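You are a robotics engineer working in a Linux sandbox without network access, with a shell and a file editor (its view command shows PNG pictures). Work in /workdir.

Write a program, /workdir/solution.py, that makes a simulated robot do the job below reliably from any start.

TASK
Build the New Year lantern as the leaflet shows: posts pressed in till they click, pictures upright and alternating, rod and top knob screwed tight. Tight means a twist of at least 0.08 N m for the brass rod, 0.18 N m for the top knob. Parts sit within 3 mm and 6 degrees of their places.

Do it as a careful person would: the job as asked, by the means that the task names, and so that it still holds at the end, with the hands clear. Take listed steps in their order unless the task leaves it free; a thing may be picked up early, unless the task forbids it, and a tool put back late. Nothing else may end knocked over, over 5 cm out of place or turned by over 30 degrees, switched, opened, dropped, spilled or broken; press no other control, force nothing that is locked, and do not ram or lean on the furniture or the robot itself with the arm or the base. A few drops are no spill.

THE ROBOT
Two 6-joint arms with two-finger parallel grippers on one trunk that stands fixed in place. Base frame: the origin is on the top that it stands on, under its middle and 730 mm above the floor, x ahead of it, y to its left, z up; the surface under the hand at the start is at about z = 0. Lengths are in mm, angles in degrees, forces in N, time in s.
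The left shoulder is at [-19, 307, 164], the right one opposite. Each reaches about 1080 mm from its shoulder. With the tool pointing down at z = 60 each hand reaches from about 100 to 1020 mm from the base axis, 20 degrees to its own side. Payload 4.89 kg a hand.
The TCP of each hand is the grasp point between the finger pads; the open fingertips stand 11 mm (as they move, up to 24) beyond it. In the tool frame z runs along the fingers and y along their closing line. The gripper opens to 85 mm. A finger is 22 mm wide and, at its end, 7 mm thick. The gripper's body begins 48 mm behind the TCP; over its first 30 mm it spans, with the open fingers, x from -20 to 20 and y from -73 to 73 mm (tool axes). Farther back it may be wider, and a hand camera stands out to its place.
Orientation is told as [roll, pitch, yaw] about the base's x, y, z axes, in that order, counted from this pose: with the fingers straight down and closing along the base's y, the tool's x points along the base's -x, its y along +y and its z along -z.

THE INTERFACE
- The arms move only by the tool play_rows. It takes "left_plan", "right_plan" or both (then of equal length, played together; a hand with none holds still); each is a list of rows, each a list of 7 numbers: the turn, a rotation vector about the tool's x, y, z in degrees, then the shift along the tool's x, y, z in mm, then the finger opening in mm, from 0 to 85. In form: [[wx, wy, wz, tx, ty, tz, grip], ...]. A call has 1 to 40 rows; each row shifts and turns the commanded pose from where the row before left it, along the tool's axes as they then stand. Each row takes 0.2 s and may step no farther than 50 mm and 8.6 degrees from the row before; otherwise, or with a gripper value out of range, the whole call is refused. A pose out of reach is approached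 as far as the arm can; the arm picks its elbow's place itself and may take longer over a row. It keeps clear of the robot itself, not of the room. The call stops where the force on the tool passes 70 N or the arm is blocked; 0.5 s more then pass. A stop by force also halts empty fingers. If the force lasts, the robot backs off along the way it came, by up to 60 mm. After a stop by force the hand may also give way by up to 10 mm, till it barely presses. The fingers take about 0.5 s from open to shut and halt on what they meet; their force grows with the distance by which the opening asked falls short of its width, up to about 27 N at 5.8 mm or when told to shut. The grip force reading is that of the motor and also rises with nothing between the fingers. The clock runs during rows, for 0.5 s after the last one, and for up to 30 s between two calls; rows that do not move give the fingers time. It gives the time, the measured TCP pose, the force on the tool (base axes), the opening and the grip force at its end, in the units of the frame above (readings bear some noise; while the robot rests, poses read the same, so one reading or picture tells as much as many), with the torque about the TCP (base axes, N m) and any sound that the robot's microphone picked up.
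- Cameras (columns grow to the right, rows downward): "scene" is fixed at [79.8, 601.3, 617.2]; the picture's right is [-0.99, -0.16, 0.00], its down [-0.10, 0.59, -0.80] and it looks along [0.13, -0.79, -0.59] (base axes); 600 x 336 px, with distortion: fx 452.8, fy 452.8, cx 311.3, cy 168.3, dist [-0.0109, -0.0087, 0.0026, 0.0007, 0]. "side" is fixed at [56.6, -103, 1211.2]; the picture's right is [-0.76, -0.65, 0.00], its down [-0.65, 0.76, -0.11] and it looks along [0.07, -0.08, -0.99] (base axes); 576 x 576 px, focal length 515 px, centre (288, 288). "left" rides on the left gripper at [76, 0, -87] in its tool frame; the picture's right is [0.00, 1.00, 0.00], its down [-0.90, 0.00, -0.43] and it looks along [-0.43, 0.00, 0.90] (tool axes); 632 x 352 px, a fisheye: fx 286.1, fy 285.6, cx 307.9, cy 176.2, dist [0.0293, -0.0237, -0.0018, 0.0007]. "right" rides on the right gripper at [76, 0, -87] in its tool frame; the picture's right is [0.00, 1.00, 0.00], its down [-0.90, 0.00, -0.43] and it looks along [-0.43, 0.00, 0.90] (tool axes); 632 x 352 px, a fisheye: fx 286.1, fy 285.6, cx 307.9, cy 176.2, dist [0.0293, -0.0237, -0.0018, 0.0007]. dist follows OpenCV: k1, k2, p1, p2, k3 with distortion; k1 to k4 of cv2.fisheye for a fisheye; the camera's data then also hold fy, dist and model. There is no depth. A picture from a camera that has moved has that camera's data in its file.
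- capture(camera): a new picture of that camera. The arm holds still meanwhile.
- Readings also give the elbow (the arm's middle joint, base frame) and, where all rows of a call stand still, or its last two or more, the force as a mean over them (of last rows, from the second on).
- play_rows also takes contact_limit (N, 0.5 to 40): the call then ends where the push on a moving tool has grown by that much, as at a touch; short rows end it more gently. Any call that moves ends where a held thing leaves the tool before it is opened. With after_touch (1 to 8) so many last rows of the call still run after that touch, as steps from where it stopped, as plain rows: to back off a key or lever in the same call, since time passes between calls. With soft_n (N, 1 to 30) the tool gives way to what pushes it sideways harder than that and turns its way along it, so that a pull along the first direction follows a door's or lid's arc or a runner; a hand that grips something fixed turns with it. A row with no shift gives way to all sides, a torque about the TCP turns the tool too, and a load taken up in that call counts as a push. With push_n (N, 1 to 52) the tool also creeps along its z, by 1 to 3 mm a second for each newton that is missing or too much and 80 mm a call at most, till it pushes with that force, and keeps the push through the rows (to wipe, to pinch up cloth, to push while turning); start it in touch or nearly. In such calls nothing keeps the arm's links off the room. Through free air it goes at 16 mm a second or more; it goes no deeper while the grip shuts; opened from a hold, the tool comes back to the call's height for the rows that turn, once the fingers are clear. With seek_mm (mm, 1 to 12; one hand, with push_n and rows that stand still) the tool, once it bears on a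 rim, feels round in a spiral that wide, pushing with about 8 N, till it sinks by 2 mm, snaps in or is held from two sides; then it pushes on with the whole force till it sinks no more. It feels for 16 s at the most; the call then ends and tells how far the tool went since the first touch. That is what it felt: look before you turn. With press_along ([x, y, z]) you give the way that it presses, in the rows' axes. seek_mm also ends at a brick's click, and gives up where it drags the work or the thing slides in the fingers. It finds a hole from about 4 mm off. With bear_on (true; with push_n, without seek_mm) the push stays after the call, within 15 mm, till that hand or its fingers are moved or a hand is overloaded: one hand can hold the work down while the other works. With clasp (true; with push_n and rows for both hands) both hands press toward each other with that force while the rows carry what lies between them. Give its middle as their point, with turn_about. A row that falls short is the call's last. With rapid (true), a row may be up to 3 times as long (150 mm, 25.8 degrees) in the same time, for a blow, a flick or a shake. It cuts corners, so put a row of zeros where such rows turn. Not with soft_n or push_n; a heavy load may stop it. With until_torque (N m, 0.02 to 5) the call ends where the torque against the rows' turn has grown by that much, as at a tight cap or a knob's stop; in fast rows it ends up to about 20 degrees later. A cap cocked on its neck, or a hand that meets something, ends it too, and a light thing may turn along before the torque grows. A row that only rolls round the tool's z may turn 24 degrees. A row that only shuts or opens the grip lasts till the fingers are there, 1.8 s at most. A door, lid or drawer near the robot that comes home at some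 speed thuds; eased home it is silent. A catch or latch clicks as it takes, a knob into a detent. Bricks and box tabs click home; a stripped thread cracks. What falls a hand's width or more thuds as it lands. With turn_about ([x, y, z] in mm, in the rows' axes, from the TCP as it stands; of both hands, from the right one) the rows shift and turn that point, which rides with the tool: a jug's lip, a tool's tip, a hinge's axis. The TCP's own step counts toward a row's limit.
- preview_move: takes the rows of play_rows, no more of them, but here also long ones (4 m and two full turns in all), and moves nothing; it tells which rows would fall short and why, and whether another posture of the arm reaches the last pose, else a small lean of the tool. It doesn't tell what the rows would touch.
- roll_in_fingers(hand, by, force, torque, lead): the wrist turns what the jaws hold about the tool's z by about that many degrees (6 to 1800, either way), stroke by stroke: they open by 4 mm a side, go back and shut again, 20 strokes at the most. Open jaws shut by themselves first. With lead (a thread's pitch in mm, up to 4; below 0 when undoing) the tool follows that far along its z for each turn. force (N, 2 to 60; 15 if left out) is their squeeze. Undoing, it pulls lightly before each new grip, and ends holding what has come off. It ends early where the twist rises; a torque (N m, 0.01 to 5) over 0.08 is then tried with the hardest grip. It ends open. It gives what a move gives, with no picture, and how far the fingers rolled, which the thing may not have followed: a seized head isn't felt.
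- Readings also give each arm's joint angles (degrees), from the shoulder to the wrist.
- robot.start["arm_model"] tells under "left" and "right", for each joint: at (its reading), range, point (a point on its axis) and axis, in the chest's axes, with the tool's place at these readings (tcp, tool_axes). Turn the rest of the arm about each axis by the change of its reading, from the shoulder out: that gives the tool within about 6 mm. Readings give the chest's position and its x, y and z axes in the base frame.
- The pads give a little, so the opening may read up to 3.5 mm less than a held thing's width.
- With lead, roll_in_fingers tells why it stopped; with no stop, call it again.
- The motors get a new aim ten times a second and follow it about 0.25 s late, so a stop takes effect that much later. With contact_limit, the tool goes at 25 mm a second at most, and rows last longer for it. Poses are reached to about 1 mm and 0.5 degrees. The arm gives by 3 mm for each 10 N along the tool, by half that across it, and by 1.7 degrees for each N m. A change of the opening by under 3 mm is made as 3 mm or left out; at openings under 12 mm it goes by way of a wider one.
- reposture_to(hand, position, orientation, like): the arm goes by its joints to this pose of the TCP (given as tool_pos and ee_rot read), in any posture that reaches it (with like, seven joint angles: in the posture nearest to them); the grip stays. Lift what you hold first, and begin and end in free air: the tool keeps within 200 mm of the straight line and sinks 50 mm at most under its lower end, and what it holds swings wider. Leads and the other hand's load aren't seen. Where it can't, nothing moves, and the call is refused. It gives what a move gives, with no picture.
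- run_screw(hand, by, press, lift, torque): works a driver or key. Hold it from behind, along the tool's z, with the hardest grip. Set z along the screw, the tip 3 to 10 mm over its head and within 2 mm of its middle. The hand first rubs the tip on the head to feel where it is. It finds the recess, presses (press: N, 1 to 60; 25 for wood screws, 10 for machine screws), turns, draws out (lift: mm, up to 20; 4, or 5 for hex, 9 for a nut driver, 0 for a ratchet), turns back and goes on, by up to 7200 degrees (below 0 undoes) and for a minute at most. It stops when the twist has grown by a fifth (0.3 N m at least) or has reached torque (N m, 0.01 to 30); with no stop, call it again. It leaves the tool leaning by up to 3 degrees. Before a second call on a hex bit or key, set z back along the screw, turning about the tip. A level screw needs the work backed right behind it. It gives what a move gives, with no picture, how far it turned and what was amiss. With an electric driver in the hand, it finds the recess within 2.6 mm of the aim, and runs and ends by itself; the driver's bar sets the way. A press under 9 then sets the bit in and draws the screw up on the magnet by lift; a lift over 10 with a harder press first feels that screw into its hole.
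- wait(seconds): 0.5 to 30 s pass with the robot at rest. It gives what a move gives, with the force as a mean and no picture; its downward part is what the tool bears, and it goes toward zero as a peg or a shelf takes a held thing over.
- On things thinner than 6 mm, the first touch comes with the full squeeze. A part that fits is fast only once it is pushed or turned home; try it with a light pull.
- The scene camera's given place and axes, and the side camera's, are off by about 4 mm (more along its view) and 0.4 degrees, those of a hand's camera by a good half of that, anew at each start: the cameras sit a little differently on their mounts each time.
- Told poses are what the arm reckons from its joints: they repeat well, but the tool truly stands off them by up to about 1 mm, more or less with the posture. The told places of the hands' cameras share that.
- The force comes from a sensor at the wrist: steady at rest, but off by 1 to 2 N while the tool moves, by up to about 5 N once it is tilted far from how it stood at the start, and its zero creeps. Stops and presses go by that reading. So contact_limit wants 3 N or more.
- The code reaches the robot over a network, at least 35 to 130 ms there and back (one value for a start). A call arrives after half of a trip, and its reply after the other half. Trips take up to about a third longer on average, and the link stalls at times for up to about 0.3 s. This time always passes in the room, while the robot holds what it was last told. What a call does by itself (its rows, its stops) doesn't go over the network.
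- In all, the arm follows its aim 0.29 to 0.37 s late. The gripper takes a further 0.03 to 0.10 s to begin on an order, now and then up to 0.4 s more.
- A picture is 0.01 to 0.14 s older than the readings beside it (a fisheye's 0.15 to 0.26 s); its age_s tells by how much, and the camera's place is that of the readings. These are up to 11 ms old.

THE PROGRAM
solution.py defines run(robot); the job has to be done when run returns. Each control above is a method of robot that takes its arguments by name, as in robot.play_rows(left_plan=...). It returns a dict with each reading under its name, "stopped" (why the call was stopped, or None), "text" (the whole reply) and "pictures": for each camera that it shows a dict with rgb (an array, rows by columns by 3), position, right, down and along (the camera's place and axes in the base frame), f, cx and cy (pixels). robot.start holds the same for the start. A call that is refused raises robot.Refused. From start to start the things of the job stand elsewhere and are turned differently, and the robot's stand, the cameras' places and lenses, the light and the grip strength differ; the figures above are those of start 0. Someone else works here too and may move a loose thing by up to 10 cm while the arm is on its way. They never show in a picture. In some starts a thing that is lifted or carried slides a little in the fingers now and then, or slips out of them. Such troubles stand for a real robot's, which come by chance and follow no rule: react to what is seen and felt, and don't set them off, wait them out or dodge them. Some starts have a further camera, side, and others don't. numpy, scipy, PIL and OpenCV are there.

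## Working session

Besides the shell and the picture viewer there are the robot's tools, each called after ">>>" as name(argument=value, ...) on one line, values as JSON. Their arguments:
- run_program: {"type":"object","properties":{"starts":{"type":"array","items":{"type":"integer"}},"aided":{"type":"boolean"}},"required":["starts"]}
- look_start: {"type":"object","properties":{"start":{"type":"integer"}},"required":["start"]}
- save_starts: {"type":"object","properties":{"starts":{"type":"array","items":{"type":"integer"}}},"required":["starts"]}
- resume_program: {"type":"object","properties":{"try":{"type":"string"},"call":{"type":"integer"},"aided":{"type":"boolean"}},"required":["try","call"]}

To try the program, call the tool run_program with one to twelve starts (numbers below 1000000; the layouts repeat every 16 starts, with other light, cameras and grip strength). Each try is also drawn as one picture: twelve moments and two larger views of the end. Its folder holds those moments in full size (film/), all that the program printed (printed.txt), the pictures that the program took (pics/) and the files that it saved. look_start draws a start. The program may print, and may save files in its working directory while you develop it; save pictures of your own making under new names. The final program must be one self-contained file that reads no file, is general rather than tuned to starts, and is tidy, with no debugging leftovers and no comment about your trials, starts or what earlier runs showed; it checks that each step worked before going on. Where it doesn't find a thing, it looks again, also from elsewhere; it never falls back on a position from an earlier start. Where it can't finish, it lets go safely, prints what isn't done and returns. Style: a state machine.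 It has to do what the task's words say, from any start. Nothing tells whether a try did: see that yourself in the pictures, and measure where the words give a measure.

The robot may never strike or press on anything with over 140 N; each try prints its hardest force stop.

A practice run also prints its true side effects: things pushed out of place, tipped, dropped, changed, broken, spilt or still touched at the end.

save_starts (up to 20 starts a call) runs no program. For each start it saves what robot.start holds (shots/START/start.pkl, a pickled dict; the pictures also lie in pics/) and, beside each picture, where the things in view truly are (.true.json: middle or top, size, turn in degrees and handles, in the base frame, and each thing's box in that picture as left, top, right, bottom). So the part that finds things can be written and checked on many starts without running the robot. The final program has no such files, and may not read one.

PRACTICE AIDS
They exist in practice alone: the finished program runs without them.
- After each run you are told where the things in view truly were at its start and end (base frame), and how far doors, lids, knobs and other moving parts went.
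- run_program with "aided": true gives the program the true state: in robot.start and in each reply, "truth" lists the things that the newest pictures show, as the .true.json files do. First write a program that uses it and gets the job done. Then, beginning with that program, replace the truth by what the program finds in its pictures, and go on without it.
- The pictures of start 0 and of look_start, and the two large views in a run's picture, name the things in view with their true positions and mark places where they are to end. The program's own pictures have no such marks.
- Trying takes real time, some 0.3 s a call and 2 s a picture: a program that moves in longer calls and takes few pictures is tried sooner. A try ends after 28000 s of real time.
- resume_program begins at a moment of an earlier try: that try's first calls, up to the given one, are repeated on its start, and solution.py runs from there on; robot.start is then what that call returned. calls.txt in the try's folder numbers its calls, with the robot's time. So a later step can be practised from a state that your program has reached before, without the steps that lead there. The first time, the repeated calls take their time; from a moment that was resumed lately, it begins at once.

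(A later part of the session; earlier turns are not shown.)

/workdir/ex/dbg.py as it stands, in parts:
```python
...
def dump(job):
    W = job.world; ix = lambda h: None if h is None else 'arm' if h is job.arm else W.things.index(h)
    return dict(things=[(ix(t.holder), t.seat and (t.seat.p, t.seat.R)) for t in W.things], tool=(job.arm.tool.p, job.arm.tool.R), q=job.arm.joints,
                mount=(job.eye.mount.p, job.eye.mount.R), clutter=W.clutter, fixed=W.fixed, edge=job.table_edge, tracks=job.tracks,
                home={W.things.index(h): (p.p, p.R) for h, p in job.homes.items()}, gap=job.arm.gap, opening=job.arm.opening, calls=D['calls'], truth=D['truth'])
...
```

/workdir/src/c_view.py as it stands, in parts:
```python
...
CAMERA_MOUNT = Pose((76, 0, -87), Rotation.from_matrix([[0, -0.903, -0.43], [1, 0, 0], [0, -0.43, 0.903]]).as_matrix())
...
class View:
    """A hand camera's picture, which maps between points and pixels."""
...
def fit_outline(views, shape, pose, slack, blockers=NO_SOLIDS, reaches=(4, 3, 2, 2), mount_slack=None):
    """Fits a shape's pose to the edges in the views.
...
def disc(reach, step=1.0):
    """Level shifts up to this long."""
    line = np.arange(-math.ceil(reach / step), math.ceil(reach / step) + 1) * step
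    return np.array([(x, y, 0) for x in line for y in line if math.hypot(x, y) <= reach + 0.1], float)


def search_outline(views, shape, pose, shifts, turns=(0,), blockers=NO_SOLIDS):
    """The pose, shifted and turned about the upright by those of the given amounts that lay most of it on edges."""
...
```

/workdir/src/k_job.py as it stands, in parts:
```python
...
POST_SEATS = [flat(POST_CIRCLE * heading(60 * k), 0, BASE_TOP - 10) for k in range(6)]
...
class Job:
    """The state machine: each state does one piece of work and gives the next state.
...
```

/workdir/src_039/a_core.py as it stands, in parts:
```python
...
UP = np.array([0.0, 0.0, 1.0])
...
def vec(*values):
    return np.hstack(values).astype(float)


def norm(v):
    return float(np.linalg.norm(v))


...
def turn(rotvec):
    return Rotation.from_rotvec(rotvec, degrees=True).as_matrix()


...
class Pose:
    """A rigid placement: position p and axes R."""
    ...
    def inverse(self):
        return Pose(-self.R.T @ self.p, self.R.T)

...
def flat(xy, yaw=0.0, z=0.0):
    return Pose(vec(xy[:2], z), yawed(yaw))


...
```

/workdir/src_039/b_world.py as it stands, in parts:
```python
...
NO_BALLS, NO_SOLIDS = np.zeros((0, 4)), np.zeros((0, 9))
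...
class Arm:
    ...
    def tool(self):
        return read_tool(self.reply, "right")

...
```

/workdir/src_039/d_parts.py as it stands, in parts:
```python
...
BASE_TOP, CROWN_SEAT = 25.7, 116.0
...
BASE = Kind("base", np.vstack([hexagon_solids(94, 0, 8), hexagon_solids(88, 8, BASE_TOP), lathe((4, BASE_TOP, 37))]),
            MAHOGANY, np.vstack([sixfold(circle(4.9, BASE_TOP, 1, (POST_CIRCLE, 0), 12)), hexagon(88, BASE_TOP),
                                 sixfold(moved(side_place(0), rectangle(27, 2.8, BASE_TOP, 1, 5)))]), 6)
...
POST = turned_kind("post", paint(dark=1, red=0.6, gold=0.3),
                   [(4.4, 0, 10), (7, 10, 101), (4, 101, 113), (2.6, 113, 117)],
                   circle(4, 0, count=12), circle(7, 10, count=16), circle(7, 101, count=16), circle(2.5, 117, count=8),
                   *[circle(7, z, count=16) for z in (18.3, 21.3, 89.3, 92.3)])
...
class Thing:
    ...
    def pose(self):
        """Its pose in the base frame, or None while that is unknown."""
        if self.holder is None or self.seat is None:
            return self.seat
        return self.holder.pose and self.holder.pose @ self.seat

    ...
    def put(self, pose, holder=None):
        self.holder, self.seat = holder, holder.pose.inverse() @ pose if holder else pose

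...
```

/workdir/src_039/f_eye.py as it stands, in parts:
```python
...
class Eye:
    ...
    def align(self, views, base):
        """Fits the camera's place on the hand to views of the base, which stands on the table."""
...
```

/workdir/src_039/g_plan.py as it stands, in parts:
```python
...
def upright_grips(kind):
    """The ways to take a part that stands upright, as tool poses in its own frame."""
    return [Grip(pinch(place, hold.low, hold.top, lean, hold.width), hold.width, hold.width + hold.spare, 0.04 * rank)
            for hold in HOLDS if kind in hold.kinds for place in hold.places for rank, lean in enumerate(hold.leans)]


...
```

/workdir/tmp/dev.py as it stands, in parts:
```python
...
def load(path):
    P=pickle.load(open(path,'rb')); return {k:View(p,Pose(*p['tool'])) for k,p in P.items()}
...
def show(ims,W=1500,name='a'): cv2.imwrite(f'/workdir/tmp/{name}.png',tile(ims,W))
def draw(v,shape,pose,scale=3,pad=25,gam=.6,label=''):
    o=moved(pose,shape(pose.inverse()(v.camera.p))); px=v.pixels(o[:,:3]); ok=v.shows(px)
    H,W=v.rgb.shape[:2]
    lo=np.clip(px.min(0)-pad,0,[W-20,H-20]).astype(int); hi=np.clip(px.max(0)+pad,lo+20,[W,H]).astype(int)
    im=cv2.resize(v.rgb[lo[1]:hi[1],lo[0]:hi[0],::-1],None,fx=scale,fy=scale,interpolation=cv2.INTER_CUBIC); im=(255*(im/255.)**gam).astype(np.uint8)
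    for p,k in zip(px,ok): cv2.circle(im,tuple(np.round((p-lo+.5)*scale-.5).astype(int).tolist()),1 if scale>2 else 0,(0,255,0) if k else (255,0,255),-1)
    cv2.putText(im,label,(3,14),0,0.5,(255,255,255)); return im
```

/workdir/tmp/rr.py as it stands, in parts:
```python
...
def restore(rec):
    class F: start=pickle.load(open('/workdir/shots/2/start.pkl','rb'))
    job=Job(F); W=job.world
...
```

```bash
cd /workdir && cat > tmp/t60.py <<'E'
import sys; sys.argv=['x']
exec(open('/workdir/tmp/rr.py').read())
def jview(f,mount,gap=85):
    j=json.load(open(f+'.json')); j['rgb']=cv2.imread(f+'.png')[...,::-1].copy()
    cam=Pose(j['position'],Rotation.from_matrix(np.array([j['right'],j['down'],j['along']]).T).as_matrix()); tool=cam@CAMERA_MOUNT.inverse()
    return View(j,tool,gap,mount)
D='/workdir/runs/039_start111/pics/%03d_right'
E
cat > tmp/t61.py <<'E'
exec(open('/workdir/tmp/t60.py').read())
for n in (45,48,50,54,56,59,61,64,67,69,71,74,76,79,81,84,91,95,110,112,175,192,209,227,250,259,334,339,413,417,493,498):
    v=jview(D%n,CAMERA_MOUNT); print(n,np.round(v.tool.p,1),np.round(v.tool.R[:,2],2))
E
python tmp/t61.py; grep -n "def draw" -A14 tmp/dev.py
```

```text
45 [ 189.  -131.5  192.3] [-0.59 -0.05 -0.81]
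48 [ 399.9 -466.6  109. ] [-0. -0. -1.]
50 [ 401.2 -519.7  212.6] [ 0. -0. -1.]
54 [ 382.3 -460.1  106.6] [ 0.33 -0.09 -0.94]
56 [ 406.8 -460.9  109.6] [ 0.  0. -1.]
59 [ 370.2 -543.1  111. ] [ 0.34  0.74 -0.58]
61 [ 377.4 -427.   105.3] [ 0.25 -0.34 -0.91]
64 [ 411.6 -389.   118.1] [-0.06 -0.76 -0.64]
67 [ 406.6 -470.2  109.6] [ 0. -0. -1.]
69 [ 352.2 -470.5  212.7] [-0. -0. -1.]
71 [ 412.9 -487.9  106.1] [-0.09  0.33 -0.94]
74 [ 410.7 -462.7  109.5] [-0.01  0.   -1.  ]
76 [ 346.4 -525.3  111.7] [ 0.58  0.58 -0.57]
79 [ 433.  -503.9  105.5] [-0.25  0.35 -0.9 ]
81 [ 412.  -387.6  118.2] [-0.06 -0.76 -0.64]
84 [ 146.3 -734.2  202.3] [-0. -0. -1.]
91 [ 405.9 -464.8  213.3] [ 0.  0. -1.]
95 [ 397.  -484.8  213.4] [-0.01  0.01 -1.  ]
110 [ 406.3 -464.6  221.7] [-0.01  0.   -1.  ]
112 [ 500.3 -880.6   74.9] [ 0.84  0.22 -0.5 ]
175 [ 348.3 -504.7  142.5] [-0.  0. -1.]
192 [ 398.  -395.2  142.1] [ 0.  0. -1.]
209 [ 464.3 -424.5  142.8] [-0. -0. -1.]
227 [ 343.1 -436.4  142.5] [-0.01 -0.   -1.  ]
250 [ 469.8 -493.1  141.4] [-0.  0. -1.]
259 [ 478.  -487.2  141.2] [-0.  0. -1.]
334 [ 468.6 -493.2  142.3] [-0.01 -0.   -1.  ]
339 [ 478.3 -487.1  142.1] [-0.  0. -1.]
413 [ 469.2 -492.5  141.8] [-0.    0.01 -1.  ]
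417 [ 478.5 -487.2  141.3] [-0.    0.01 -1.  ]
493 [ 191.3 -616.9  134.2] [ 0.01  0.01 -1.  ]
498 [ 199.9 -622.3  134.8] [ 0.    0.01 -1.  ]
29:def draw(v,shape,pose,scale=3,pad=25,gam=.6,label=''):
30-    o=moved(pose,shape(pose.inverse()(v.camera.p))); px=v.pixels(o[:,:3]); ok=v.shows(px)
31-    H,W=v.rgb.shape[:2]
32-    lo=np.clip(px.min(0)-pad,0,[W-20,H-20]).astype(int); hi=np.clip(px.max(0)+pad,lo+20,[W,H]).astype(int)
33-    im=cv2.resize(v.rgb[lo[1]:hi[1],lo[0]:hi[0],::-1],None,fx=scale,fy=scale,interpolation=cv2.INTER_CUBIC); im=(255*(im/255.)**gam).astype(np.uint8)
34-    for p,k in zip(px,ok): cv2.circle(im,tuple(np.round((p-lo+.5)*scale-.5).astype(int).tolist()),1 if scale>2 else 0,(0,255,0) if k else (255,0,255),-1)
35-    cv2.putText(im,label,(3,14),0,0.5,(255,255,255)); return im
```

```bash
cd /workdir && cat > tmp/t61.py <<'E'
exec(open('/workdir/tmp/t60.py').read())
class F: start=pickle.load(open('/workdir/shots/2/start.pkl','rb'))
job=Job(F); job.world.clutter=NO_SOLIDS
views=[jview(D%n,CAMERA_MOUNT) for n in (67,69,71,74,76,79,81)]
best=None
for yaw in range(0,60,10):
    job.base.put(flat((406,-465),yaw)); job.eye.mount=CAMERA_MOUNT
    views=[jview(D%n,CAMERA_MOUNT) for n in (67,69,71,74,76,79,81)]
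    try:
        job.eye.align(views,job.base); q=LOG[-1][3]; print(yaw,q,job.base.pose.p,job.base.pose.yaw,(CAMERA_MOUNT.inverse()@job.eye.mount).p)
        if not best or q>best[0]: best=(q,job.base.pose,job.eye.mount)
    except Trouble as t: print(yaw,t)
pickle.dump([(p.p,p.R) for p in best[1:]],open('tmp/c111.pkl','wb'))
mount=best[2]
grip=upright_grips(POST)[0]; print(grip.tool.p, grip.tool.R)
ims=[]
for n in (156,175,192,209,227,250,259,334,339,413,417,493,498,572,576):
    v=jview(D%n,mount,14); nominal=v.tool@grip.tool.inverse()
    res=[]
    for sw in np.arange(-8,8.1,1):
        st=v.tool@Pose(R=turn((0,sw,0)))@grip.tool.inverse()
        p,q,_=fit_outline([v],POST.outline,st,vec(.8,.8,.2,.3,.3,0))
        res.append((q,sw,p))
    q0=res[8]; b=max(res,key=lambda r:r[0])
    loc=lambda p:np.round(v.tool.inverse()(p.p),1)
    print(n,'nominal',round(q0[0],2),loc(q0[2]),'best',round(b[0],2),b[1],loc(b[2]),' '.join(f'{r[0]:.2f}' for r in res))
    ims.append(draw(v,POST.outline,b[2],4,10,label=str(n)))
show(ims,1800)
E
python tmp/t61.py
```

```text
0 the base is not where it was
10 the base is not where it was
20 0.7133047210300429 [ 406.35960719 -464.80688801    0.        ] 35.23893720503551 [ 0.65144734 -0.44501443  0.86459673]
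30 0.715450643776824 [ 406.36098993 -464.80129926    0.        ] 35.23923109749075 [ 0.63982611 -0.45419264  0.87072491]
40 0.715450643776824 [ 406.36098993 -464.80129926    0.        ] 35.23923109748775 [ 0.63982611 -0.45419264  0.87072491]
50 0.7133047210300429 [ 406.36047875 -464.80856464    0.        ] 35.242783770794595 [ 0.64138799 -0.45139917  0.86622049]
[ 0.          0.         93.04390147] [[-1.  0.  0.]
 [ 0.  1.  0.]
 [ 0.  0. -1.]]
156 nominal 0.58 [ 0.   0.5 93.1] best 0.74 -4.0 [-5.4  0.3 92.9] 0.62 0.63 0.72 0.67 0.74 0.68 0.72 0.63 0.58 0.56 0.52 0.45 0.44 0.42 0.45 0.33 0.38
175 nominal 0.7 [-0.9 -0.  93. ] best 0.77 -3.0 [-3.6  0.1 92.9] 0.50 0.55 0.50 0.48 0.64 0.77 0.74 0.71 0.70 0.71 0.65 0.60 0.45 0.38 0.38 0.36 0.30
192 nominal 0.68 [ 0.6  0.7 93. ] best 0.77 -1.0 [-0.3  0.8 93.1] 0.54 0.58 0.58 0.59 0.61 0.63 0.64 0.77 0.68 0.71 0.67 0.67 0.55 0.54 0.47 0.38 0.31
209 nominal 0.53 [-1.6  0.6 93.1] best 0.79 -5.0 [-8.6  0.1 92.6] 0.64 0.68 0.70 0.79 0.72 0.54 0.69 0.52 0.53 0.44 0.46 0.50 0.38 0.31 0.41 0.40 0.50
227 nominal 0.58 [ 0.8  0.  93. ] best 0.67 -6.0 [-9.9 -1.2 92.5] 0.59 0.62 0.67 0.65 0.63 0.51 0.48 0.53 0.58 0.63 0.67 0.57 0.58 0.62 0.50 0.58 0.59
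250 nominal 0.55 [ 0.4  0.8 93.1] best 0.8 -6.0 [-9.8 -0.  92.5] 0.70 0.72 0.80 0.77 0.74 0.72 0.58 0.56 0.55 0.53 0.47 0.47 0.36 0.47 0.40 0.46 0.38
259 nominal 0.52 [-0.2 -0.4 93.1] best 0.82 -5.0 [-8.5  0.  92.6] 0.68 0.64 0.80 0.82 0.77 0.74 0.60 0.43 0.52 0.55 0.41 0.42 0.43 0.44 0.47 0.35 0.31
334 nominal 0.68 [-1.1 -0.1 93. ] best 0.81 -1.0 [-2.7  0.1 93. ] 0.63 0.71 0.69 0.66 0.74 0.71 0.77 0.81 0.68 0.58 0.54 0.62 0.54 0.41 0.49 0.36 0.49
339 nominal 0.55 [ 0.1  0.4 93.1] best 0.79 -1.0 [-2.6  0.1 93. ] 0.70 0.78 0.77 0.75 0.74 0.71 0.71 0.79 0.55 0.56 0.55 0.55 0.62 0.52 0.45 0.52 0.40
413 nominal 0.72 [-0.9 -0.1 93. ] best 0.79 -5.0 [-6.8 -0.1 92.8] 0.52 0.71 0.70 0.79 0.74 0.77 0.69 0.71 0.72 0.78 0.56 0.71 0.64 0.64 0.60 0.55 0.55
417 nominal 0.7 [ 0.5 -0.  93. ] best 0.79 -1.0 [-1.5 -0.1 93. ] 0.50 0.55 0.75 0.78 0.73 0.62 0.72 0.79 0.70 0.78 0.67 0.57 0.51 0.52 0.57 0.47 0.53
493 nominal 0.68 [ 0.4  0.2 93. ] best 0.73 1.0 [ 2.   0.2 93. ] 0.48 0.47 0.53 0.51 0.58 0.62 0.67 0.65 0.68 0.73 0.70 0.66 0.72 0.72 0.69 0.58 0.60
498 nominal 0.66 [ 0.4  0.2 93. ] best 0.78 2.0 [ 3.   0.1 92.9] 0.52 0.45 0.50 0.53 0.51 0.57 0.56 0.58 0.66 0.70 0.78 0.69 0.75 0.76 0.66 0.56 0.46
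572 nominal 0.62 [ 0.4 -0.  93. ] best 0.77 6.0 [ 9.9  0.3 92.6] 0.53 0.47 0.49 0.42 0.39 0.41 0.45 0.59 0.62 0.68 0.68 0.67 0.77 0.75 0.77 0.75 0.72
576 nominal 0.52 [ 0.4  0.4 93. ] best 0.74 8.0 [13.1  0.4 92.1] 0.47 0.56 0.42 0.58 0.55 0.44 0.48 0.45 0.52 0.58 0.59 0.64 0.73 0.71 0.70 0.63 0.74
```

View /workdir/tmp/a.png

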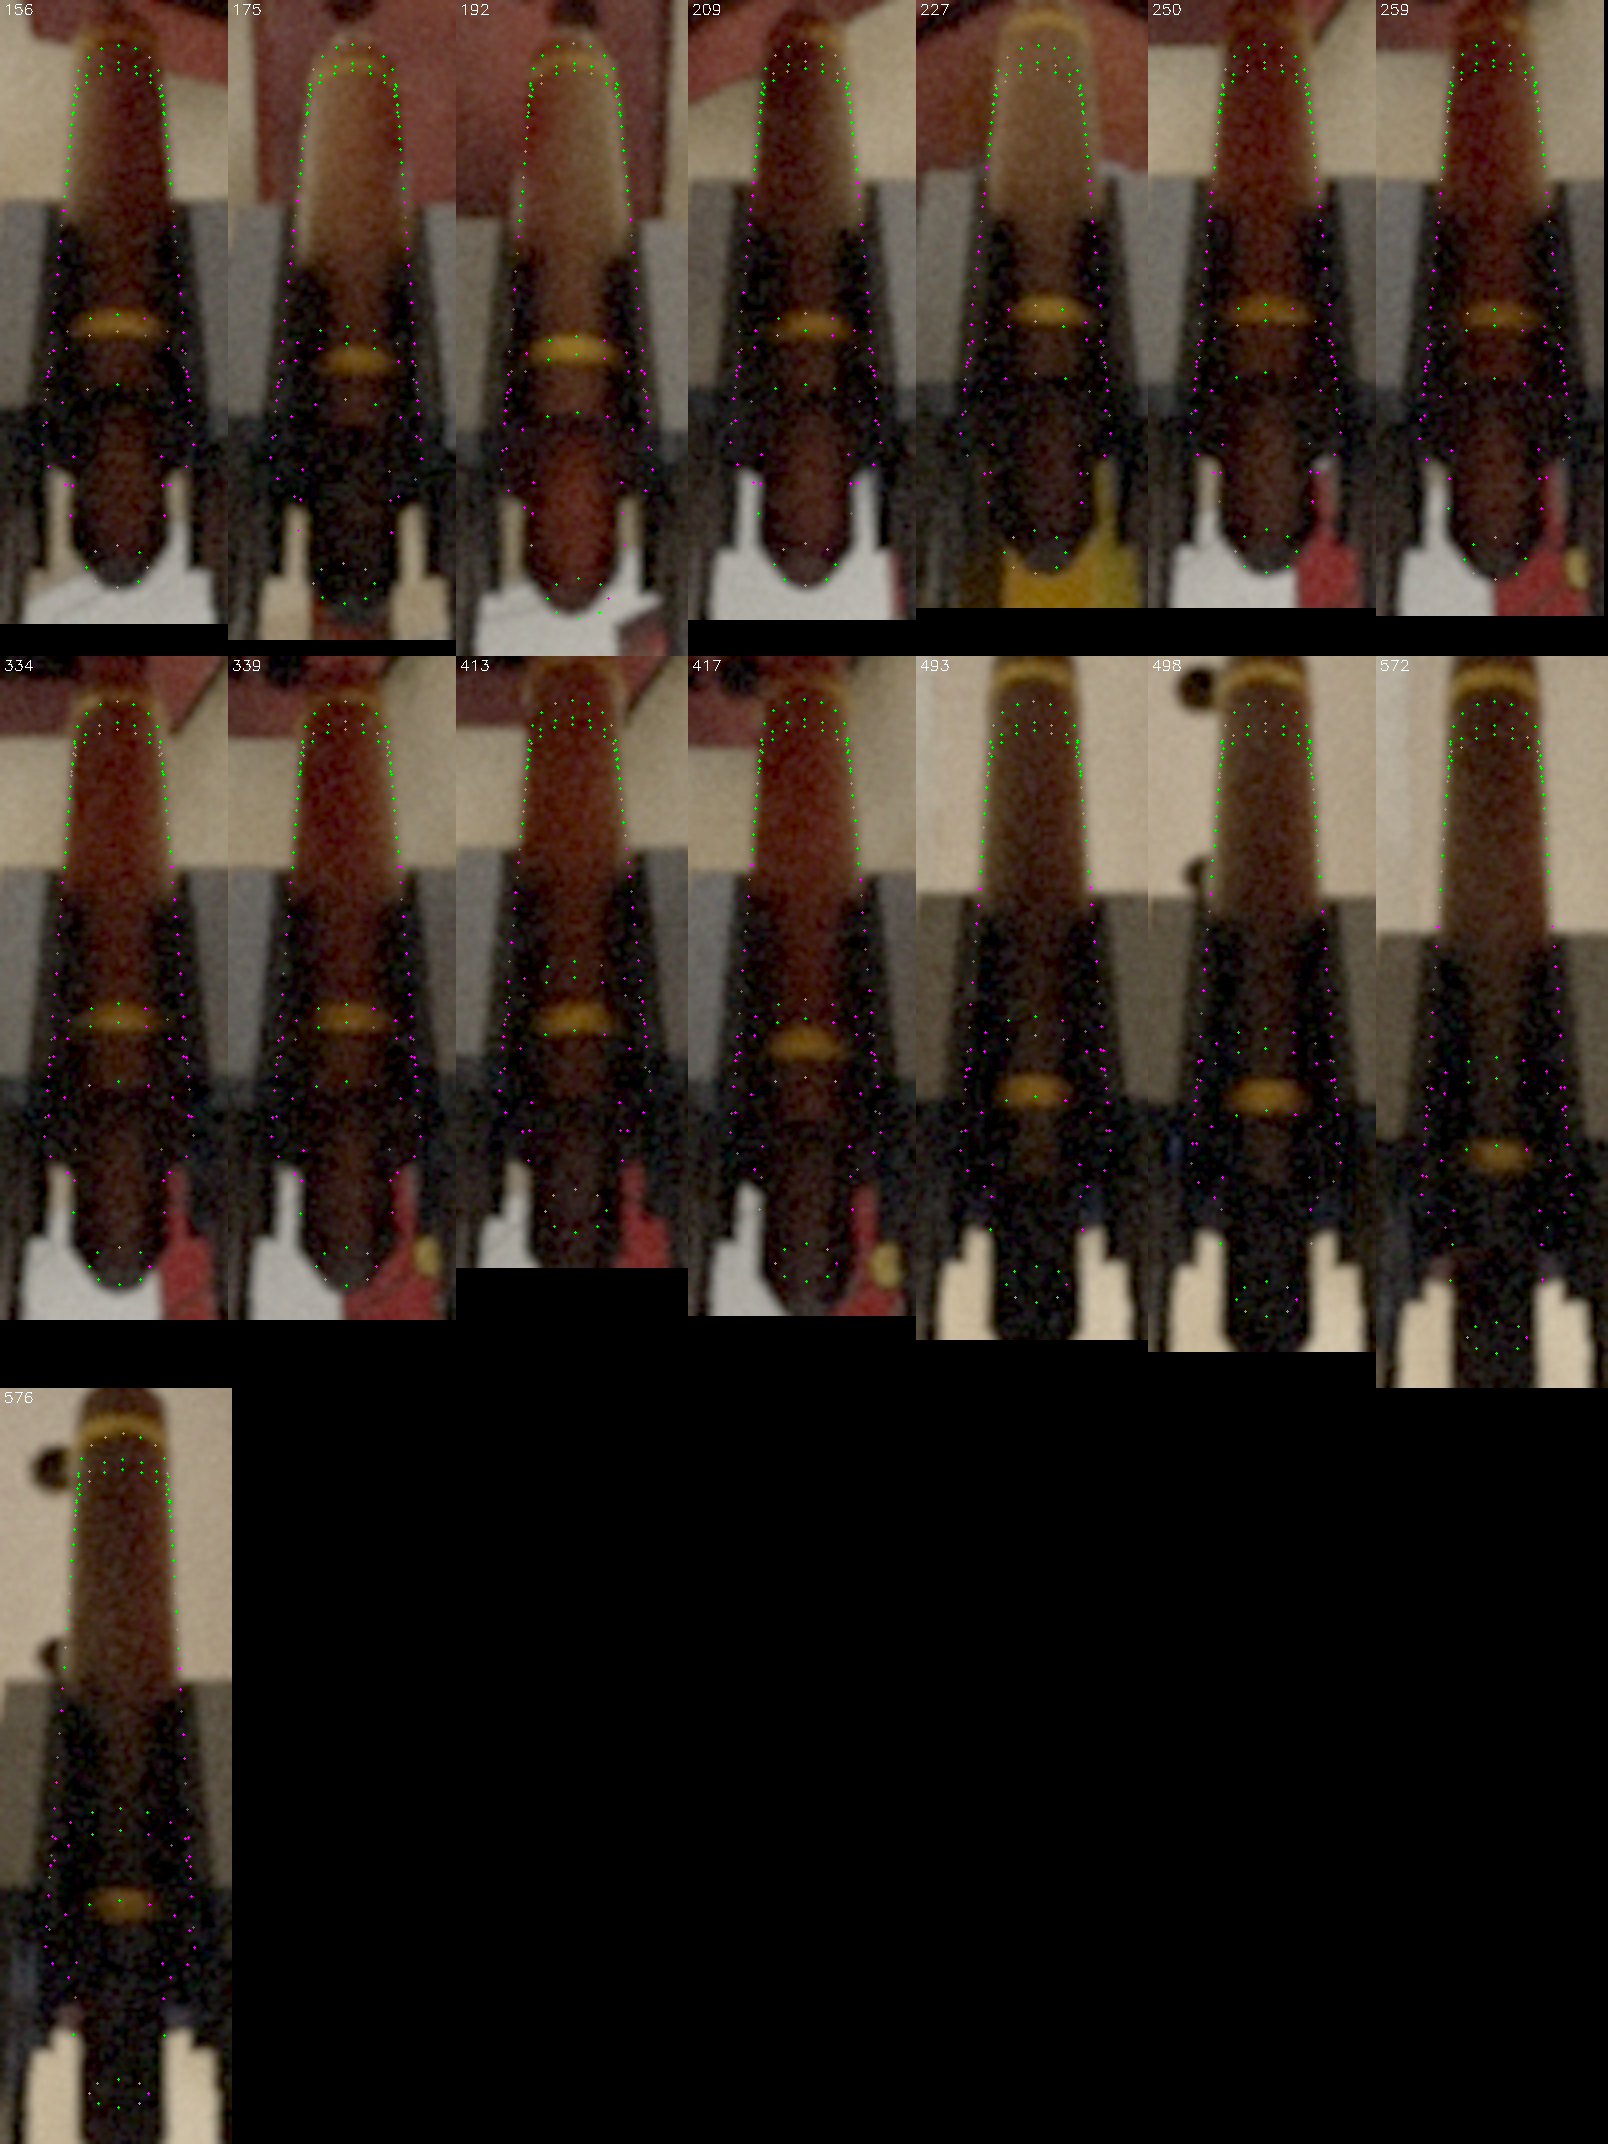

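```bash
cd /workdir && cat src/a_core.py | sed -n 95,212p
```

```text
    @property
    def tilt(self):
        return math.degrees(math.acos(np.clip(self.R[2, 2], -1, 1)))


def flat(xy, yaw=0.0, z=0.0):
    return Pose(vec(xy[:2], z), yawed(yaw))


class Trouble(Exception):
    """A step did not work; the state machine decides whether to try again."""


class Missing(Trouble):
    """A thing is not where it was thought to be, and has to be searched for."""

    def __init__(self, thing, how="is not where it was"):
        super().__init__(f"the {thing.kind.name} {how}")
        self.thing = thing


# ---------------------------------------------------------------- the arm's shape

ARM_BASE = vec(60, -420, 164)
SHOULDER_OUT, FOREARM_IN, WRIST_OUT = 138.0, 131.0, 127.0
UPPER_ARM, FOREARM, WRIST_LINK, HAND = 425.0, 392.0, 100.0, 242.0
SIDE_OFFSET = SHOULDER_OUT - FOREARM_IN + WRIST_OUT
JOINT_LOW = vec(-165, -90, 0, 8, -60, 28, -171)
JOINT_HIGH = vec(165, 100, 0, 156, 265, 143, 171)
SHOULDER_RADIUS = 84.0
SHOULDER_SWEEP = SHOULDER_OUT + SHOULDER_RADIUS


def chain(q):
    """Shoulder, elbow (both ends) and wrist points of the right arm, and its tool pose."""
    swing, lift, _, bend, nod, sway, roll = np.radians(q)
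    ahead = vec(math.cos(swing), math.sin(swing), 0)
    left = vec(-ahead[1], ahead[0], 0)
    along = lambda angle: math.sin(angle) * ahead + math.cos(angle) * UP
    shoulder = ARM_BASE + SHOULDER_OUT * left
    elbow = shoulder + UPPER_ARM * along(lift)
    inner_elbow = elbow - FOREARM_IN * left
    wrist1 = inner_elbow + FOREARM * along(lift + bend)
    wrist2 = wrist1 + WRIST_OUT * left
    link = along(lift + bend - nod + math.pi / 2)
    wrist3 = wrist2 + WRIST_LINK * link
    z = left * math.cos(sway) - along(lift + bend - nod) * math.sin(sway)
    x = -link * math.cos(roll) - np.cross(z, link) * math.sin(roll)
    tool = Pose(wrist3 + HAND * z, np.stack([x, np.cross(z, x), z], 1))
    return (shoulder, elbow, inner_elbow, wrist1, wrist2, wrist3), tool


def tool_at(q):
    return chain(q)[1]


def joints_for(tool):
    """The right arm's joint angles, elbow up and facing its work, or None where it can't reach."""
    z = tool.R[:, 2]
    wrist = tool.p - HAND * z - ARM_BASE
    out = math.hypot(wrist[0], wrist[1])
    if out < SIDE_OFFSET + 15:
        return None
    swing = bearing(wrist) - math.degrees(math.asin(SIDE_OFFSET / out))
    ahead, left = heading(swing), heading(swing + 90)
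    link = unit(np.cross(z, left))
    reach, rise = (wrist - WRIST_LINK * link) @ ahead, (wrist - WRIST_LINK * link)[2]
    cosine = (reach ** 2 + rise ** 2 - UPPER_ARM ** 2 - FOREARM ** 2) / (2 * UPPER_ARM * FOREARM)
    if abs(cosine) > 1:
        return None
    bend = math.acos(cosine)
    lift = math.atan2(reach, rise) - math.atan2(FOREARM * math.sin(bend), UPPER_ARM + FOREARM * cosine)
    nod = lift + bend - math.atan2(-link[2], link @ ahead)
    sway = math.acos(np.clip(z @ left, -1, 1))
    roll = math.atan2(tool.R[:, 0] @ np.cross(link, z), -tool.R[:, 0] @ link)
    q = vec(wrap(swing), np.degrees([lift, 0, bend, nod, sway, roll]))
    return q if np.all(q >= JOINT_LOW) and np.all(q <= JOINT_HIGH) else None


def fingertip(opening):
    """How far the fingertips stand beyond the TCP."""
    return 11 + 57 * (math.sqrt(1 - ((opening / 2 - 5) / 57) ** 2) - 0.753)


def beads(a, b, radius, count):
    return np.c_[np.linspace(a, b, count), np.linspace(*np.broadcast_to(radius, 2), count)]


HAND_BODY = np.array([[0, -10, -68, 20], [0, 10, -68, 20], [0, -24, -88, 20], [0, 24, -88, 20], [0, 0, -120, 42],
                      [82, 0, -101, 24], [55, 0, -115, 13], [-44, -7, -96, 16], [-44, 7, -96, 16],
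                      [-44, 0, -111, 21], [0, 0, -160, 48], [0, 0, -195, 52]], float)


def hand_balls(opening):
    """Balls (x, y, z, radius) that cover the gripper and its camera, in the tool frame."""
    tip, half = fingertip(opening), opening / 2
    parts = [HAND_BODY]
    for side, edge in itertools.product((-1, 1), (-1, 1)):
        crank = vec(6 * edge, side * (56 + opening / 7), -62 - opening * 0.29)
        parts.append(beads((5 * edge, side * (half + 6), tip - 6), (5 * edge, side * (half + 6), tip - 33), 6, 4))
        parts.append(beads((11 * edge, side * (half + 7), tip - 45), (11 * edge, side * 13, -80), 8, 4))
        parts.append(beads((6 * edge, side * (half + 24), tip - 47), crank, 9, 4))
    return np.vstack(parts)


def arm_balls(points):
    shoulder, elbow, inner_elbow, wrist1, wrist2, wrist3 = points
    return np.vstack([beads(ARM_BASE, shoulder, SHOULDER_RADIUS, 5), beads(shoulder, elbow, SHOULDER_RADIUS, 9)[1:],
                      beads(inner_elbow, wrist1, (78, 62), 8), beads(wrist1, wrist2, 62, 4)[1:],
                      beads(wrist2, wrist3, 62, 3)[1:]])


def placed(pose, balls):
    return np.c_[pose(balls[:, :3]), balls[:, 3]]


def ball_gap(a, b):
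    return float((np.linalg.norm(a[:, None, :3] - b[None, :, :3], axis=2) - a[:, 3:] - b[:, 3]).min())
```

```bash
cd /workdir && cat > tmp/t62.py <<'E'
exec(open('/workdir/tmp/t60.py').read())
class F: start=pickle.load(open('/workdir/shots/2/start.pkl','rb'))
job=Job(F); job.world.clutter=NO_SOLIDS
bp,mount=[Pose(*p) for p in pickle.load(open('tmp/c111.pkl','rb'))]
ims=[]
for n in (156,175,192,209,227,241,250,259,334,339,413,417):
    v=jview(D%n,mount,14)
    p=search_outline([v],BASE.outline,bp,disc(8),range(-30,30,2))
    p,q,_=fit_outline([v],BASE.outline,p,vec(20,20,0,0,0,15))
    holes=[p(s.p*(1,1,0)) for s in POST_SEATS]; h=min(holes,key=lambda h:norm((h-v.tool.p)[:2]))
    print(n,round(q,2),np.round(p.p,1),round(p.yaw,1),'hole in tool',np.round(v.tool.inverse()(h+BASE_TOP*UP),1),'rod',np.round(v.tool.inverse()(p((0,0,200))),0))
    if n>=227: ims.append(draw(v,BASE.outline,p,3,10,label=str(n)))
show(ims,1900)
E
python tmp/t62.py
```

```text
156 0.69 [ 406.3 -464.6    0. ] 35.6 hole in tool [  1.4  -0.5 115.6] rod [ 52.  49. -58.]
175 0.66 [ 405.6 -464.8    0. ] 35.1 hole in tool [ -0.8  -0.5 116.8] rod [-35.  60. -58.]
192 0.65 [ 405.5 -464.2    0. ] 35.1 hole in tool [ -0.9   1.  116.4] rod [-35. -60. -58.]
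209 0.59 [ 405.2 -464.2    0. ] 35.2 hole in tool [1.900e+00 1.000e-01 1.171e+02] rod [ 37. -61. -57.]
227 0.7 [ 405.8 -465.     0. ] 34.5 hole in tool [  0.7   1.7 116.8] rod [-69.   0. -58.]
241 0.62 [ 405.3 -465.6    0. ] 35.0 hole in tool [ -1.1  -0.7 170.2] rod [-70.   4.  -5.]
250 0.63 [ 406.3 -465.2    0. ] 34.4 hole in tool [ -2.1  -1.4 115.7] rod [ 59. -36. -58.]
259 0.63 [ 406.6 -465.1    0. ] 35.0 hole in tool [ -2.1 -10.6 115.5] rod [ 59. -46. -59.]
334 0.67 [ 406.4 -464.9    0. ] 34.5 hole in tool [ -2.    0.6 116.6] rod [ 59. -35. -57.]
339 0.62 [ 406.6 -464.6    0. ] 34.7 hole in tool [ -2.1 -11.1 116.4] rod [ 60. -46. -57.]
413 0.68 [ 406.4 -464.8    0. ] 34.5 hole in tool [ -3.7  -1.4 116. ] rod [ 59. -36. -58.]
417 0.7 [ 406.5 -464.9    0. ] 34.6 hole in tool [ -2.8 -11.9 115.5] rod [ 60. -46. -58.]
```

View /workdir/tmp/a.png

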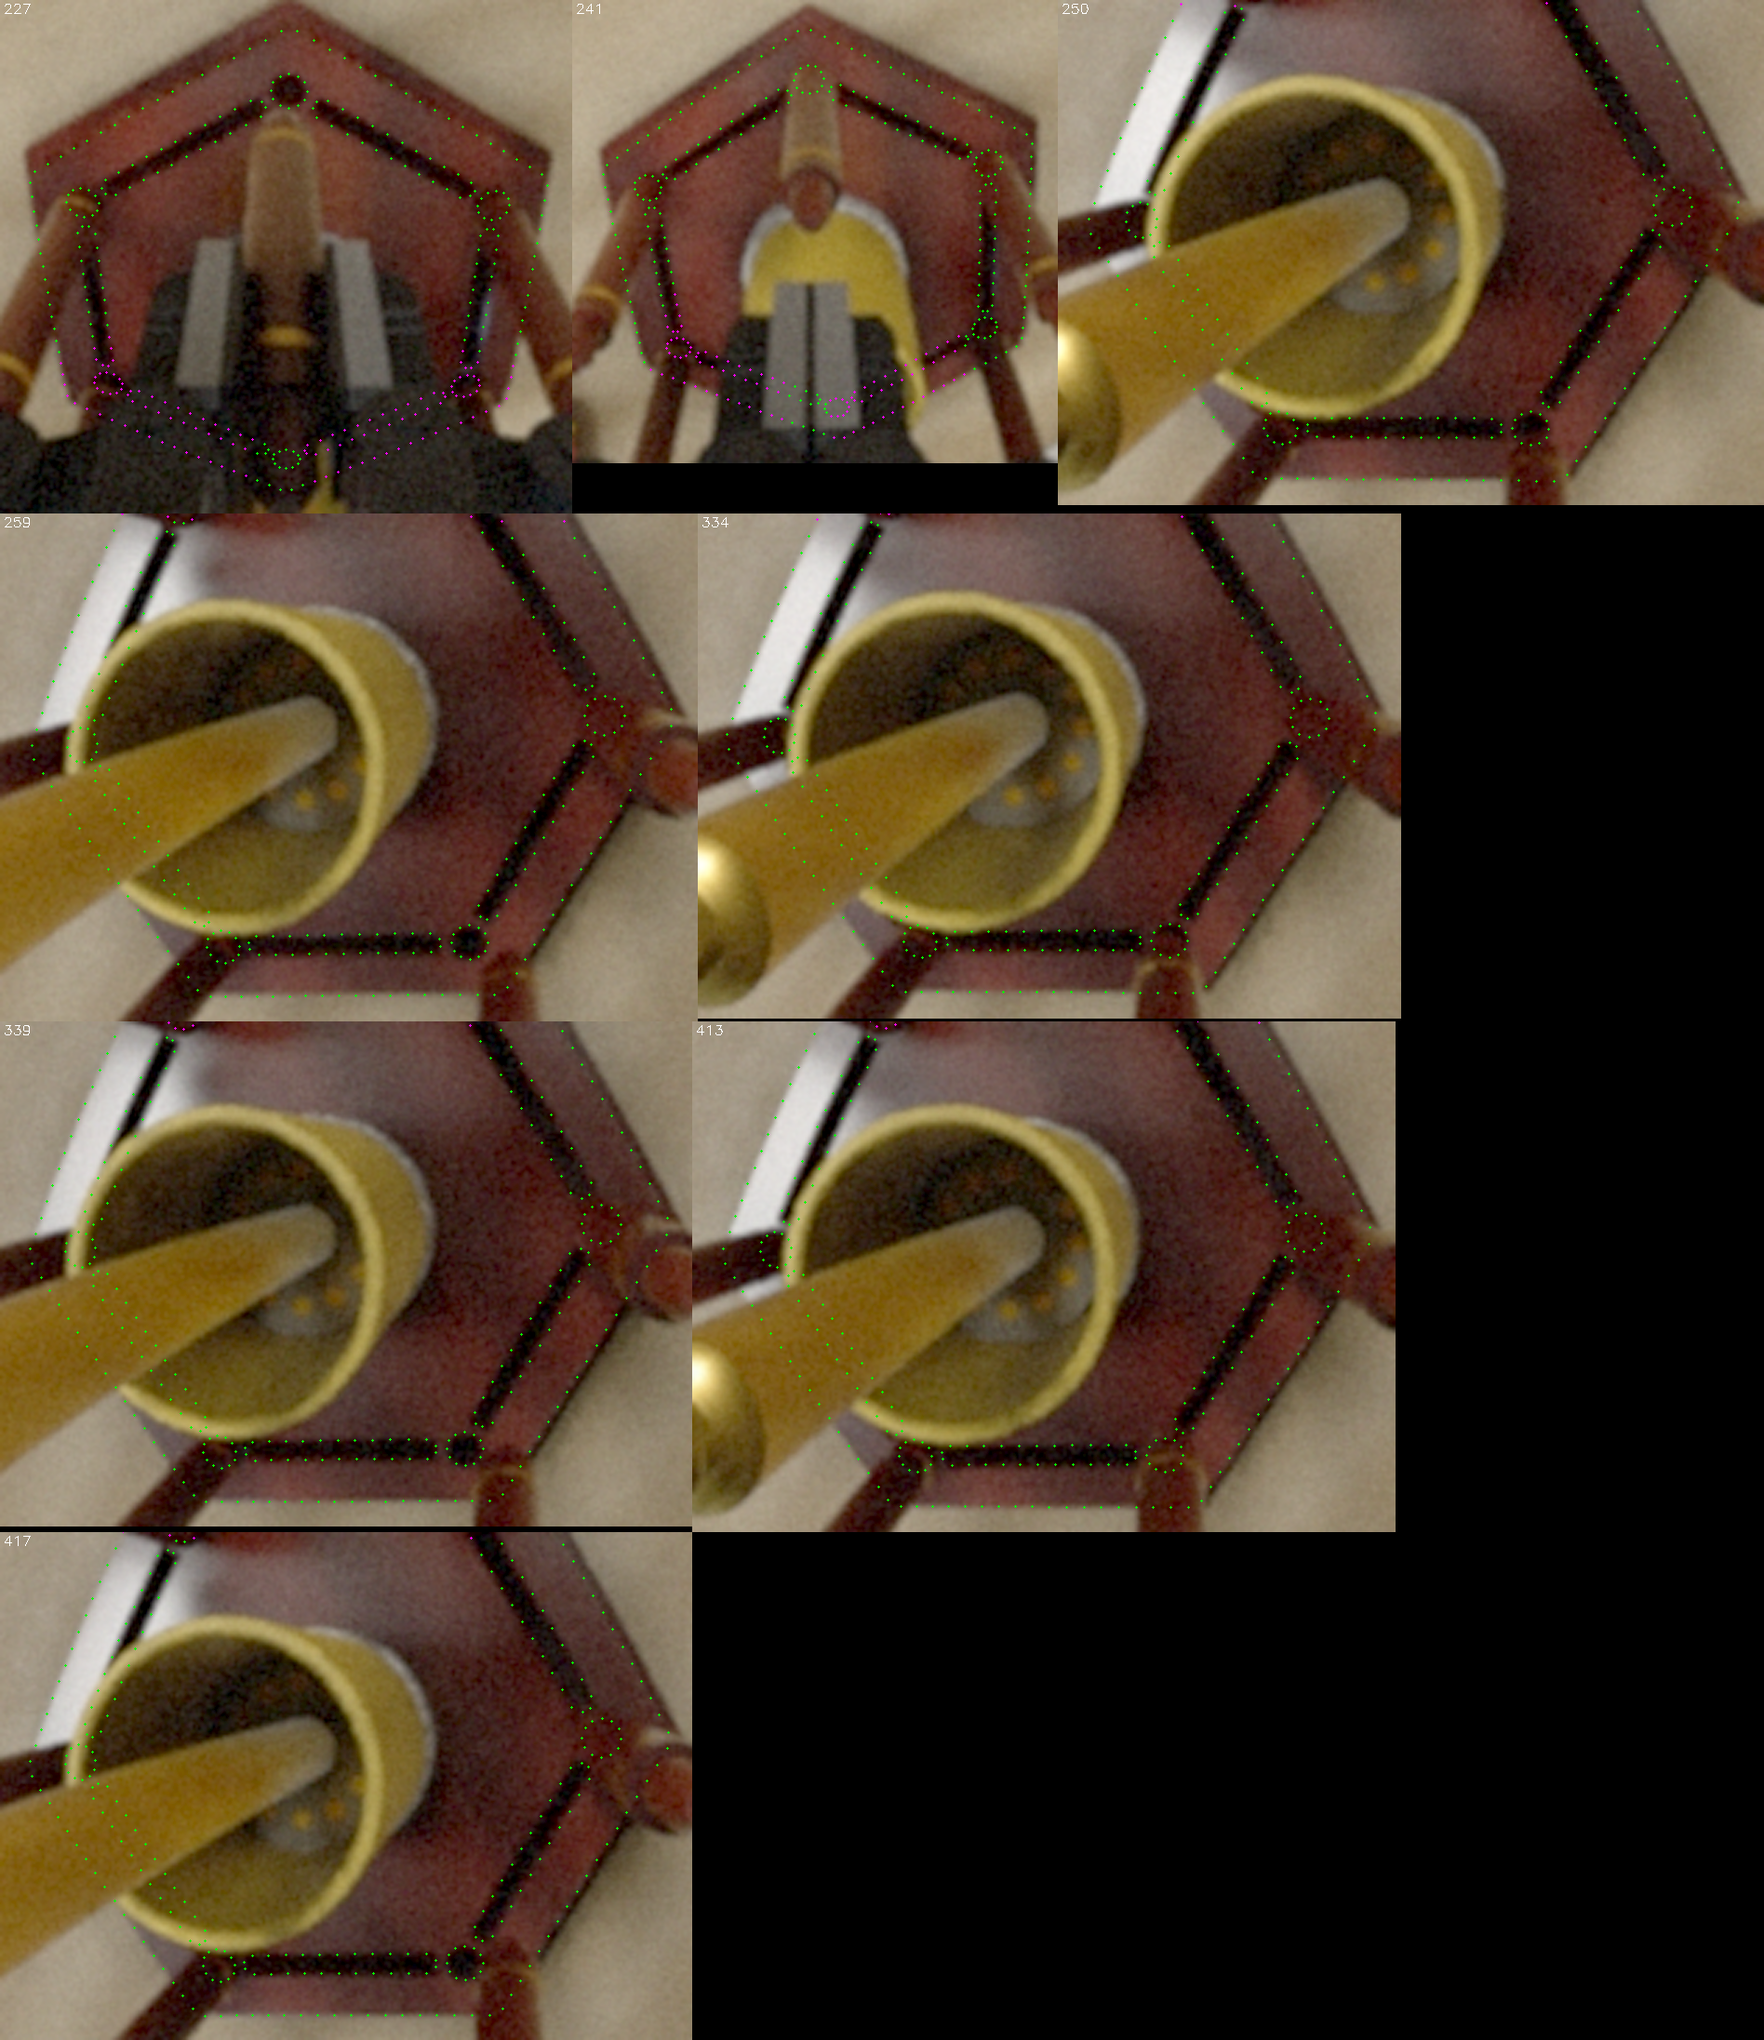

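```bash
cd /workdir && cat mkr.sh; ls ex; cat ex/dbg.py 2>/dev/null | head -90; ls -d runs/03[3-9]* | tr '\n' ' '
```

```text
#!/bin/bash
# mkr.sh [extra-file]
cat src/[a-z]_*.py ex/dbg.py $1 > solution.py
python -m py_compile solution.py; date
common.py
dbg.py
e1.py
e2.py
e3.py
e4.py
e5.py
e6.py
e7.py
m1.py
m2.py
m3.py
m4.py
m5.py
m6.py
m7.py
m8.py
s1.py
sab.py


# ======== debugging hooks
import pickle, time, traceback, sys, os
np.set_printoptions(precision=1, suppress=True, linewidth=200)
D = dict(calls=0, truth=[], t=0, n=0, job=None, takes={})
NAMES = {'base': 'lantern base', 'crown': 'lantern crown', 'roof': 'lantern roof', 'rod': 'brass rod', 'post': 'lantern post'}
SABOTAGE = {}
class Spy:
    def __init__(s, robot): s._r = robot; s.start = robot.start; s.Refused = robot.Refused
    def __getattr__(s, name):
        f = getattr(s._r, name)
        def g(**k):
            if name == 'play_rows' and D.get('drop') is not None and len(k['right_plan']) > 4:
                rows = k['right_plan']; n = int(D.pop('drop') * (len(rows) - 3)); g0 = rows[0][6]; wide = min(85, D['job'].arm.gap + 14); say('  SABOTAGE row', n, 'of', len(rows))
                k['right_plan'] = rows[:n] + [row[:6] + [wide] for row in rows[n:n + 2]] + [[0] * 6 + [wide]] * 2 + [[0] * 6 + [g0]] * 3
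            r = f(**k); D['calls'] += 1; D['t'] = r.get('t', D['t'])
            if name == 'capture': D['truth'] = r.get('truth', []); D['pic'] = D['calls']
            return r
        return g
def dump(job):
    W = job.world; ix = lambda h: None if h is None else 'arm' if h is job.arm else W.things.index(h)
    return dict(things=[(ix(t.holder), t.seat and (t.seat.p, t.seat.R)) for t in W.things], tool=(job.arm.tool.p, job.arm.tool.R), q=job.arm.joints,
                mount=(job.eye.mount.p, job.eye.mount.R), clutter=W.clutter, fixed=W.fixed, edge=job.table_edge, tracks=job.tracks,
                home={W.things.index(h): (p.p, p.R) for h, p in job.homes.items()}, gap=job.arm.gap, opening=job.arm.opening, calls=D['calls'], truth=D['truth'])
LOGF = open('log.txt', 'w')
def say(*a): print(f"[{D['calls']} {D['t']:.0f}s]", *a, file=LOGF, flush=True)
def off_truth(thing, pose):
    c = pose((0, 0, thing.kind.height / 2)); T = [t for t in D['truth'] if t['name'] == NAMES.get(thing.kind.name, thing.kind.name)]
    if not T: return ''
    t = min(T, key=lambda t: norm(vec(t['centre']) - c)); per = 360 / thing.kind.fold if thing.kind.fold else 0
    return f"err {c - t['centre']} yaw {wrap(pose.yaw - t['yaw'], per) if per else 0:.0f} tilt {pose.tilt:.1f}/{t['tilt']}"
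REC = []
def note(tag, *a):
    if tag == 'play':
        r = a[0].reply
        if r['stopped']: say('  stop:', r['stopped'][:110].replace('the force on the tool changed by as much as was asked', 'LIM').split('; the comm')[0], 'F', a[0].force, 'p', a[0].tool.p)
        if 'heard' in r['text']: say('  ', r['text'][r['text'].index('heard'):][:40].split('\n')[0])
    elif tag == 'measure':
        thing, pose, on_edges, tone, views, shape, found = a
        say(f"  see {thing.kind.name} {'ok' if found else 'NO'} q {on_edges:.2f} tone {tone if tone is None else round(tone, 2)} moved {pose.p - thing.pose.p} {wrap(pose.yaw - thing.pose.yaw):.1f}", off_truth(thing, pose))
        REC.append(dict(dump(D['job']), thing=D['job'].world.things.index(thing), pose=(pose.p, pose.R), q_edges=on_edges, tone=tone, pic=D['pic'], state=D['state']))
    elif tag == 'candidates':
        thing, centre, reach, guesses, views, found = a
        for merit, seen in found[:3]:
            say(f"  cand {thing.kind.name} {merit:.2f} q {seen.on_edges:.2f} tone {seen.tone and round(seen.tone, 2)} at {seen.pose(thing.kind.middle)} z {seen.pose.R[:, 2]}", off_truth(thing, seen.pose))
        REC.append(dict(dump(D['job']), thing=None, state='cand', what=D['job'].world.things.index(thing), centre=centre, reach=reach, guesses=[(g.p, g.R) for g in guesses], views=[v.rec for v in views], found=[(m, (s.pose.p, s.pose.R), s.on_edges, s.tone) for m, s in found]))
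    elif tag == 'calibrate': say('  calibrate q %.2f' % a[2], 'mount', a[3].p, np.round(rotvec_of(a[3].R) * 10) , off_truth(a[0], a[1]))
    elif tag == 'grasp': say('  grasp', a[0].kind.name, 'gap', a[2].gap, 'F', a[2].force, 'off', a[2].tool.p - a[2].aim.p)
    elif tag == 'lower': say('  lower', a[0].tool.p - a[1].p, 'F', a[0].force)
    elif tag == 'screw': say('  screw', a[0].reply['stopped'], a[0].tool.p, {k: v for k, v in a[0].reply.items() if 'roll' in k or k in ('right_torque', 'right_finger_gap')})
    elif tag == 'stock': D.setdefault('stock', {})[a[0].kind.name] = f"{a[0].kind.name[:5]} {a[1].p[0]:.0f},{a[1].p[1]:.0f} {a[2]:.2f}"
    elif tag == 'site': say('  site', a[0], round(a[1], 2))
    elif tag == 'move':
        t = a[0].pose @ a[1].grip.tool; g = a[1].goal @ a[1].grip.tool
        say('  move', a[0].kind.name, a[0].pose.p, 'z', np.round(t.R[:, 2] * 10), 'to', a[1].goal.p, 'z', np.round(g.R[:, 2] * 10), 'merit %.2f' % a[1].merit, 'w', a[1].grip.width)
    elif tag == 'trouble':
        say('Trouble:', a[0])
        if not isinstance(a[0], Trouble): say(''.join(traceback.format_exception(a[0])))
    elif tag == 'check': say('  check', a[0].kind.name, a[1], '%.1f' % a[2])
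    elif tag == 'state':
        D['job'], D['state'] = a[0], a[1].__name__
        if D.get('stock'): say('  stock', '; '.join(D.pop('stock').values()))
        say(D['state'], f'cpu {time.process_time():.0f}')
        REC.append(dict(dump(a[0]), state=D['state'], thing=None))
    else: say('  ' + tag, *a)
_snap = Eye.snap
def snap(self, hand='right'):
    view = _snap(self, hand)
    view.rec = dict(pic=D['pic'], tool=(view.tool.p, view.tool.R), gap=self.arm.gap, q=self.arm.joints, mount=(self.mount.p, self.mount.R))
    return view
Eye.snap = snap
_take = Hand.take
def take(self, thing, grip, way_in):
    _take(self, thing, grip, way_in)
    name = thing.kind.name; n = D['takes'][name] = D['takes'].get(name, 0) + 1
    how = D['plan'].get((name, n))
    D['drop'] = how
Hand.take = take
_run = run
def run(robot):
    D['plan'] = SABOTAGE.get(int(os.getcwd().split('start')[-1]), {})
    try: _run(Spy(robot))
    except Exception: traceback.print_exc(file=sys.stdout)
    finally: pickle.dump(REC, open('rec.pkl', 'wb'))
runs/033_start2 runs/033_start3 runs/033_start4 runs/033_start9 runs/034_start0 runs/034_start1 runs/034_start10 runs/034_start11 runs/034_start12 runs/034_start13 runs/034_start14 runs/034_start15 runs/034_start5 runs/034_start6 runs/034_start7 runs/034_start8 runs/035_start16 runs/035_start17 runs/035_start21 runs/035_start22 runs/035_start23 runs/035_start24 runs/035_start26 runs/035_start27 runs/035_start28 runs/035_start29 runs/035_start30 runs/035_start31 runs/036_start19 runs/036_start20 runs/036_start25 runs/036_start32 runs/036_start33 runs/036_start35 runs/036_start36 runs/036_start37 runs/036_start38 runs/036_start39 runs/036_start40 runs/036_start41 runs/037_start38 runs/037_start40 runs/037_start42 runs/037_start43 runs/037_start44 runs/037_start45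 runs/037_start46 runs/037_start47 runs/037_start48 runs/037_start49 runs/037_start51 runs/037_start52 runs/038_start38 runs/038_start40 runs/038_start42 runs/038_start43 runs/038_start44 runs/038_start45 runs/038_start46 runs/038_start47 runs/038_start48 runs/038_start49 runs/038_start51 runs/038_start52 runs/039_start100 runs/039_start101 runs/039_start102 runs/039_start103 runs/039_start104 runs/039_start105 runs/039_start106 runs/039_start107 runs/039_start108 runs/039_start109 runs/039_start110 runs/039_start111 
```

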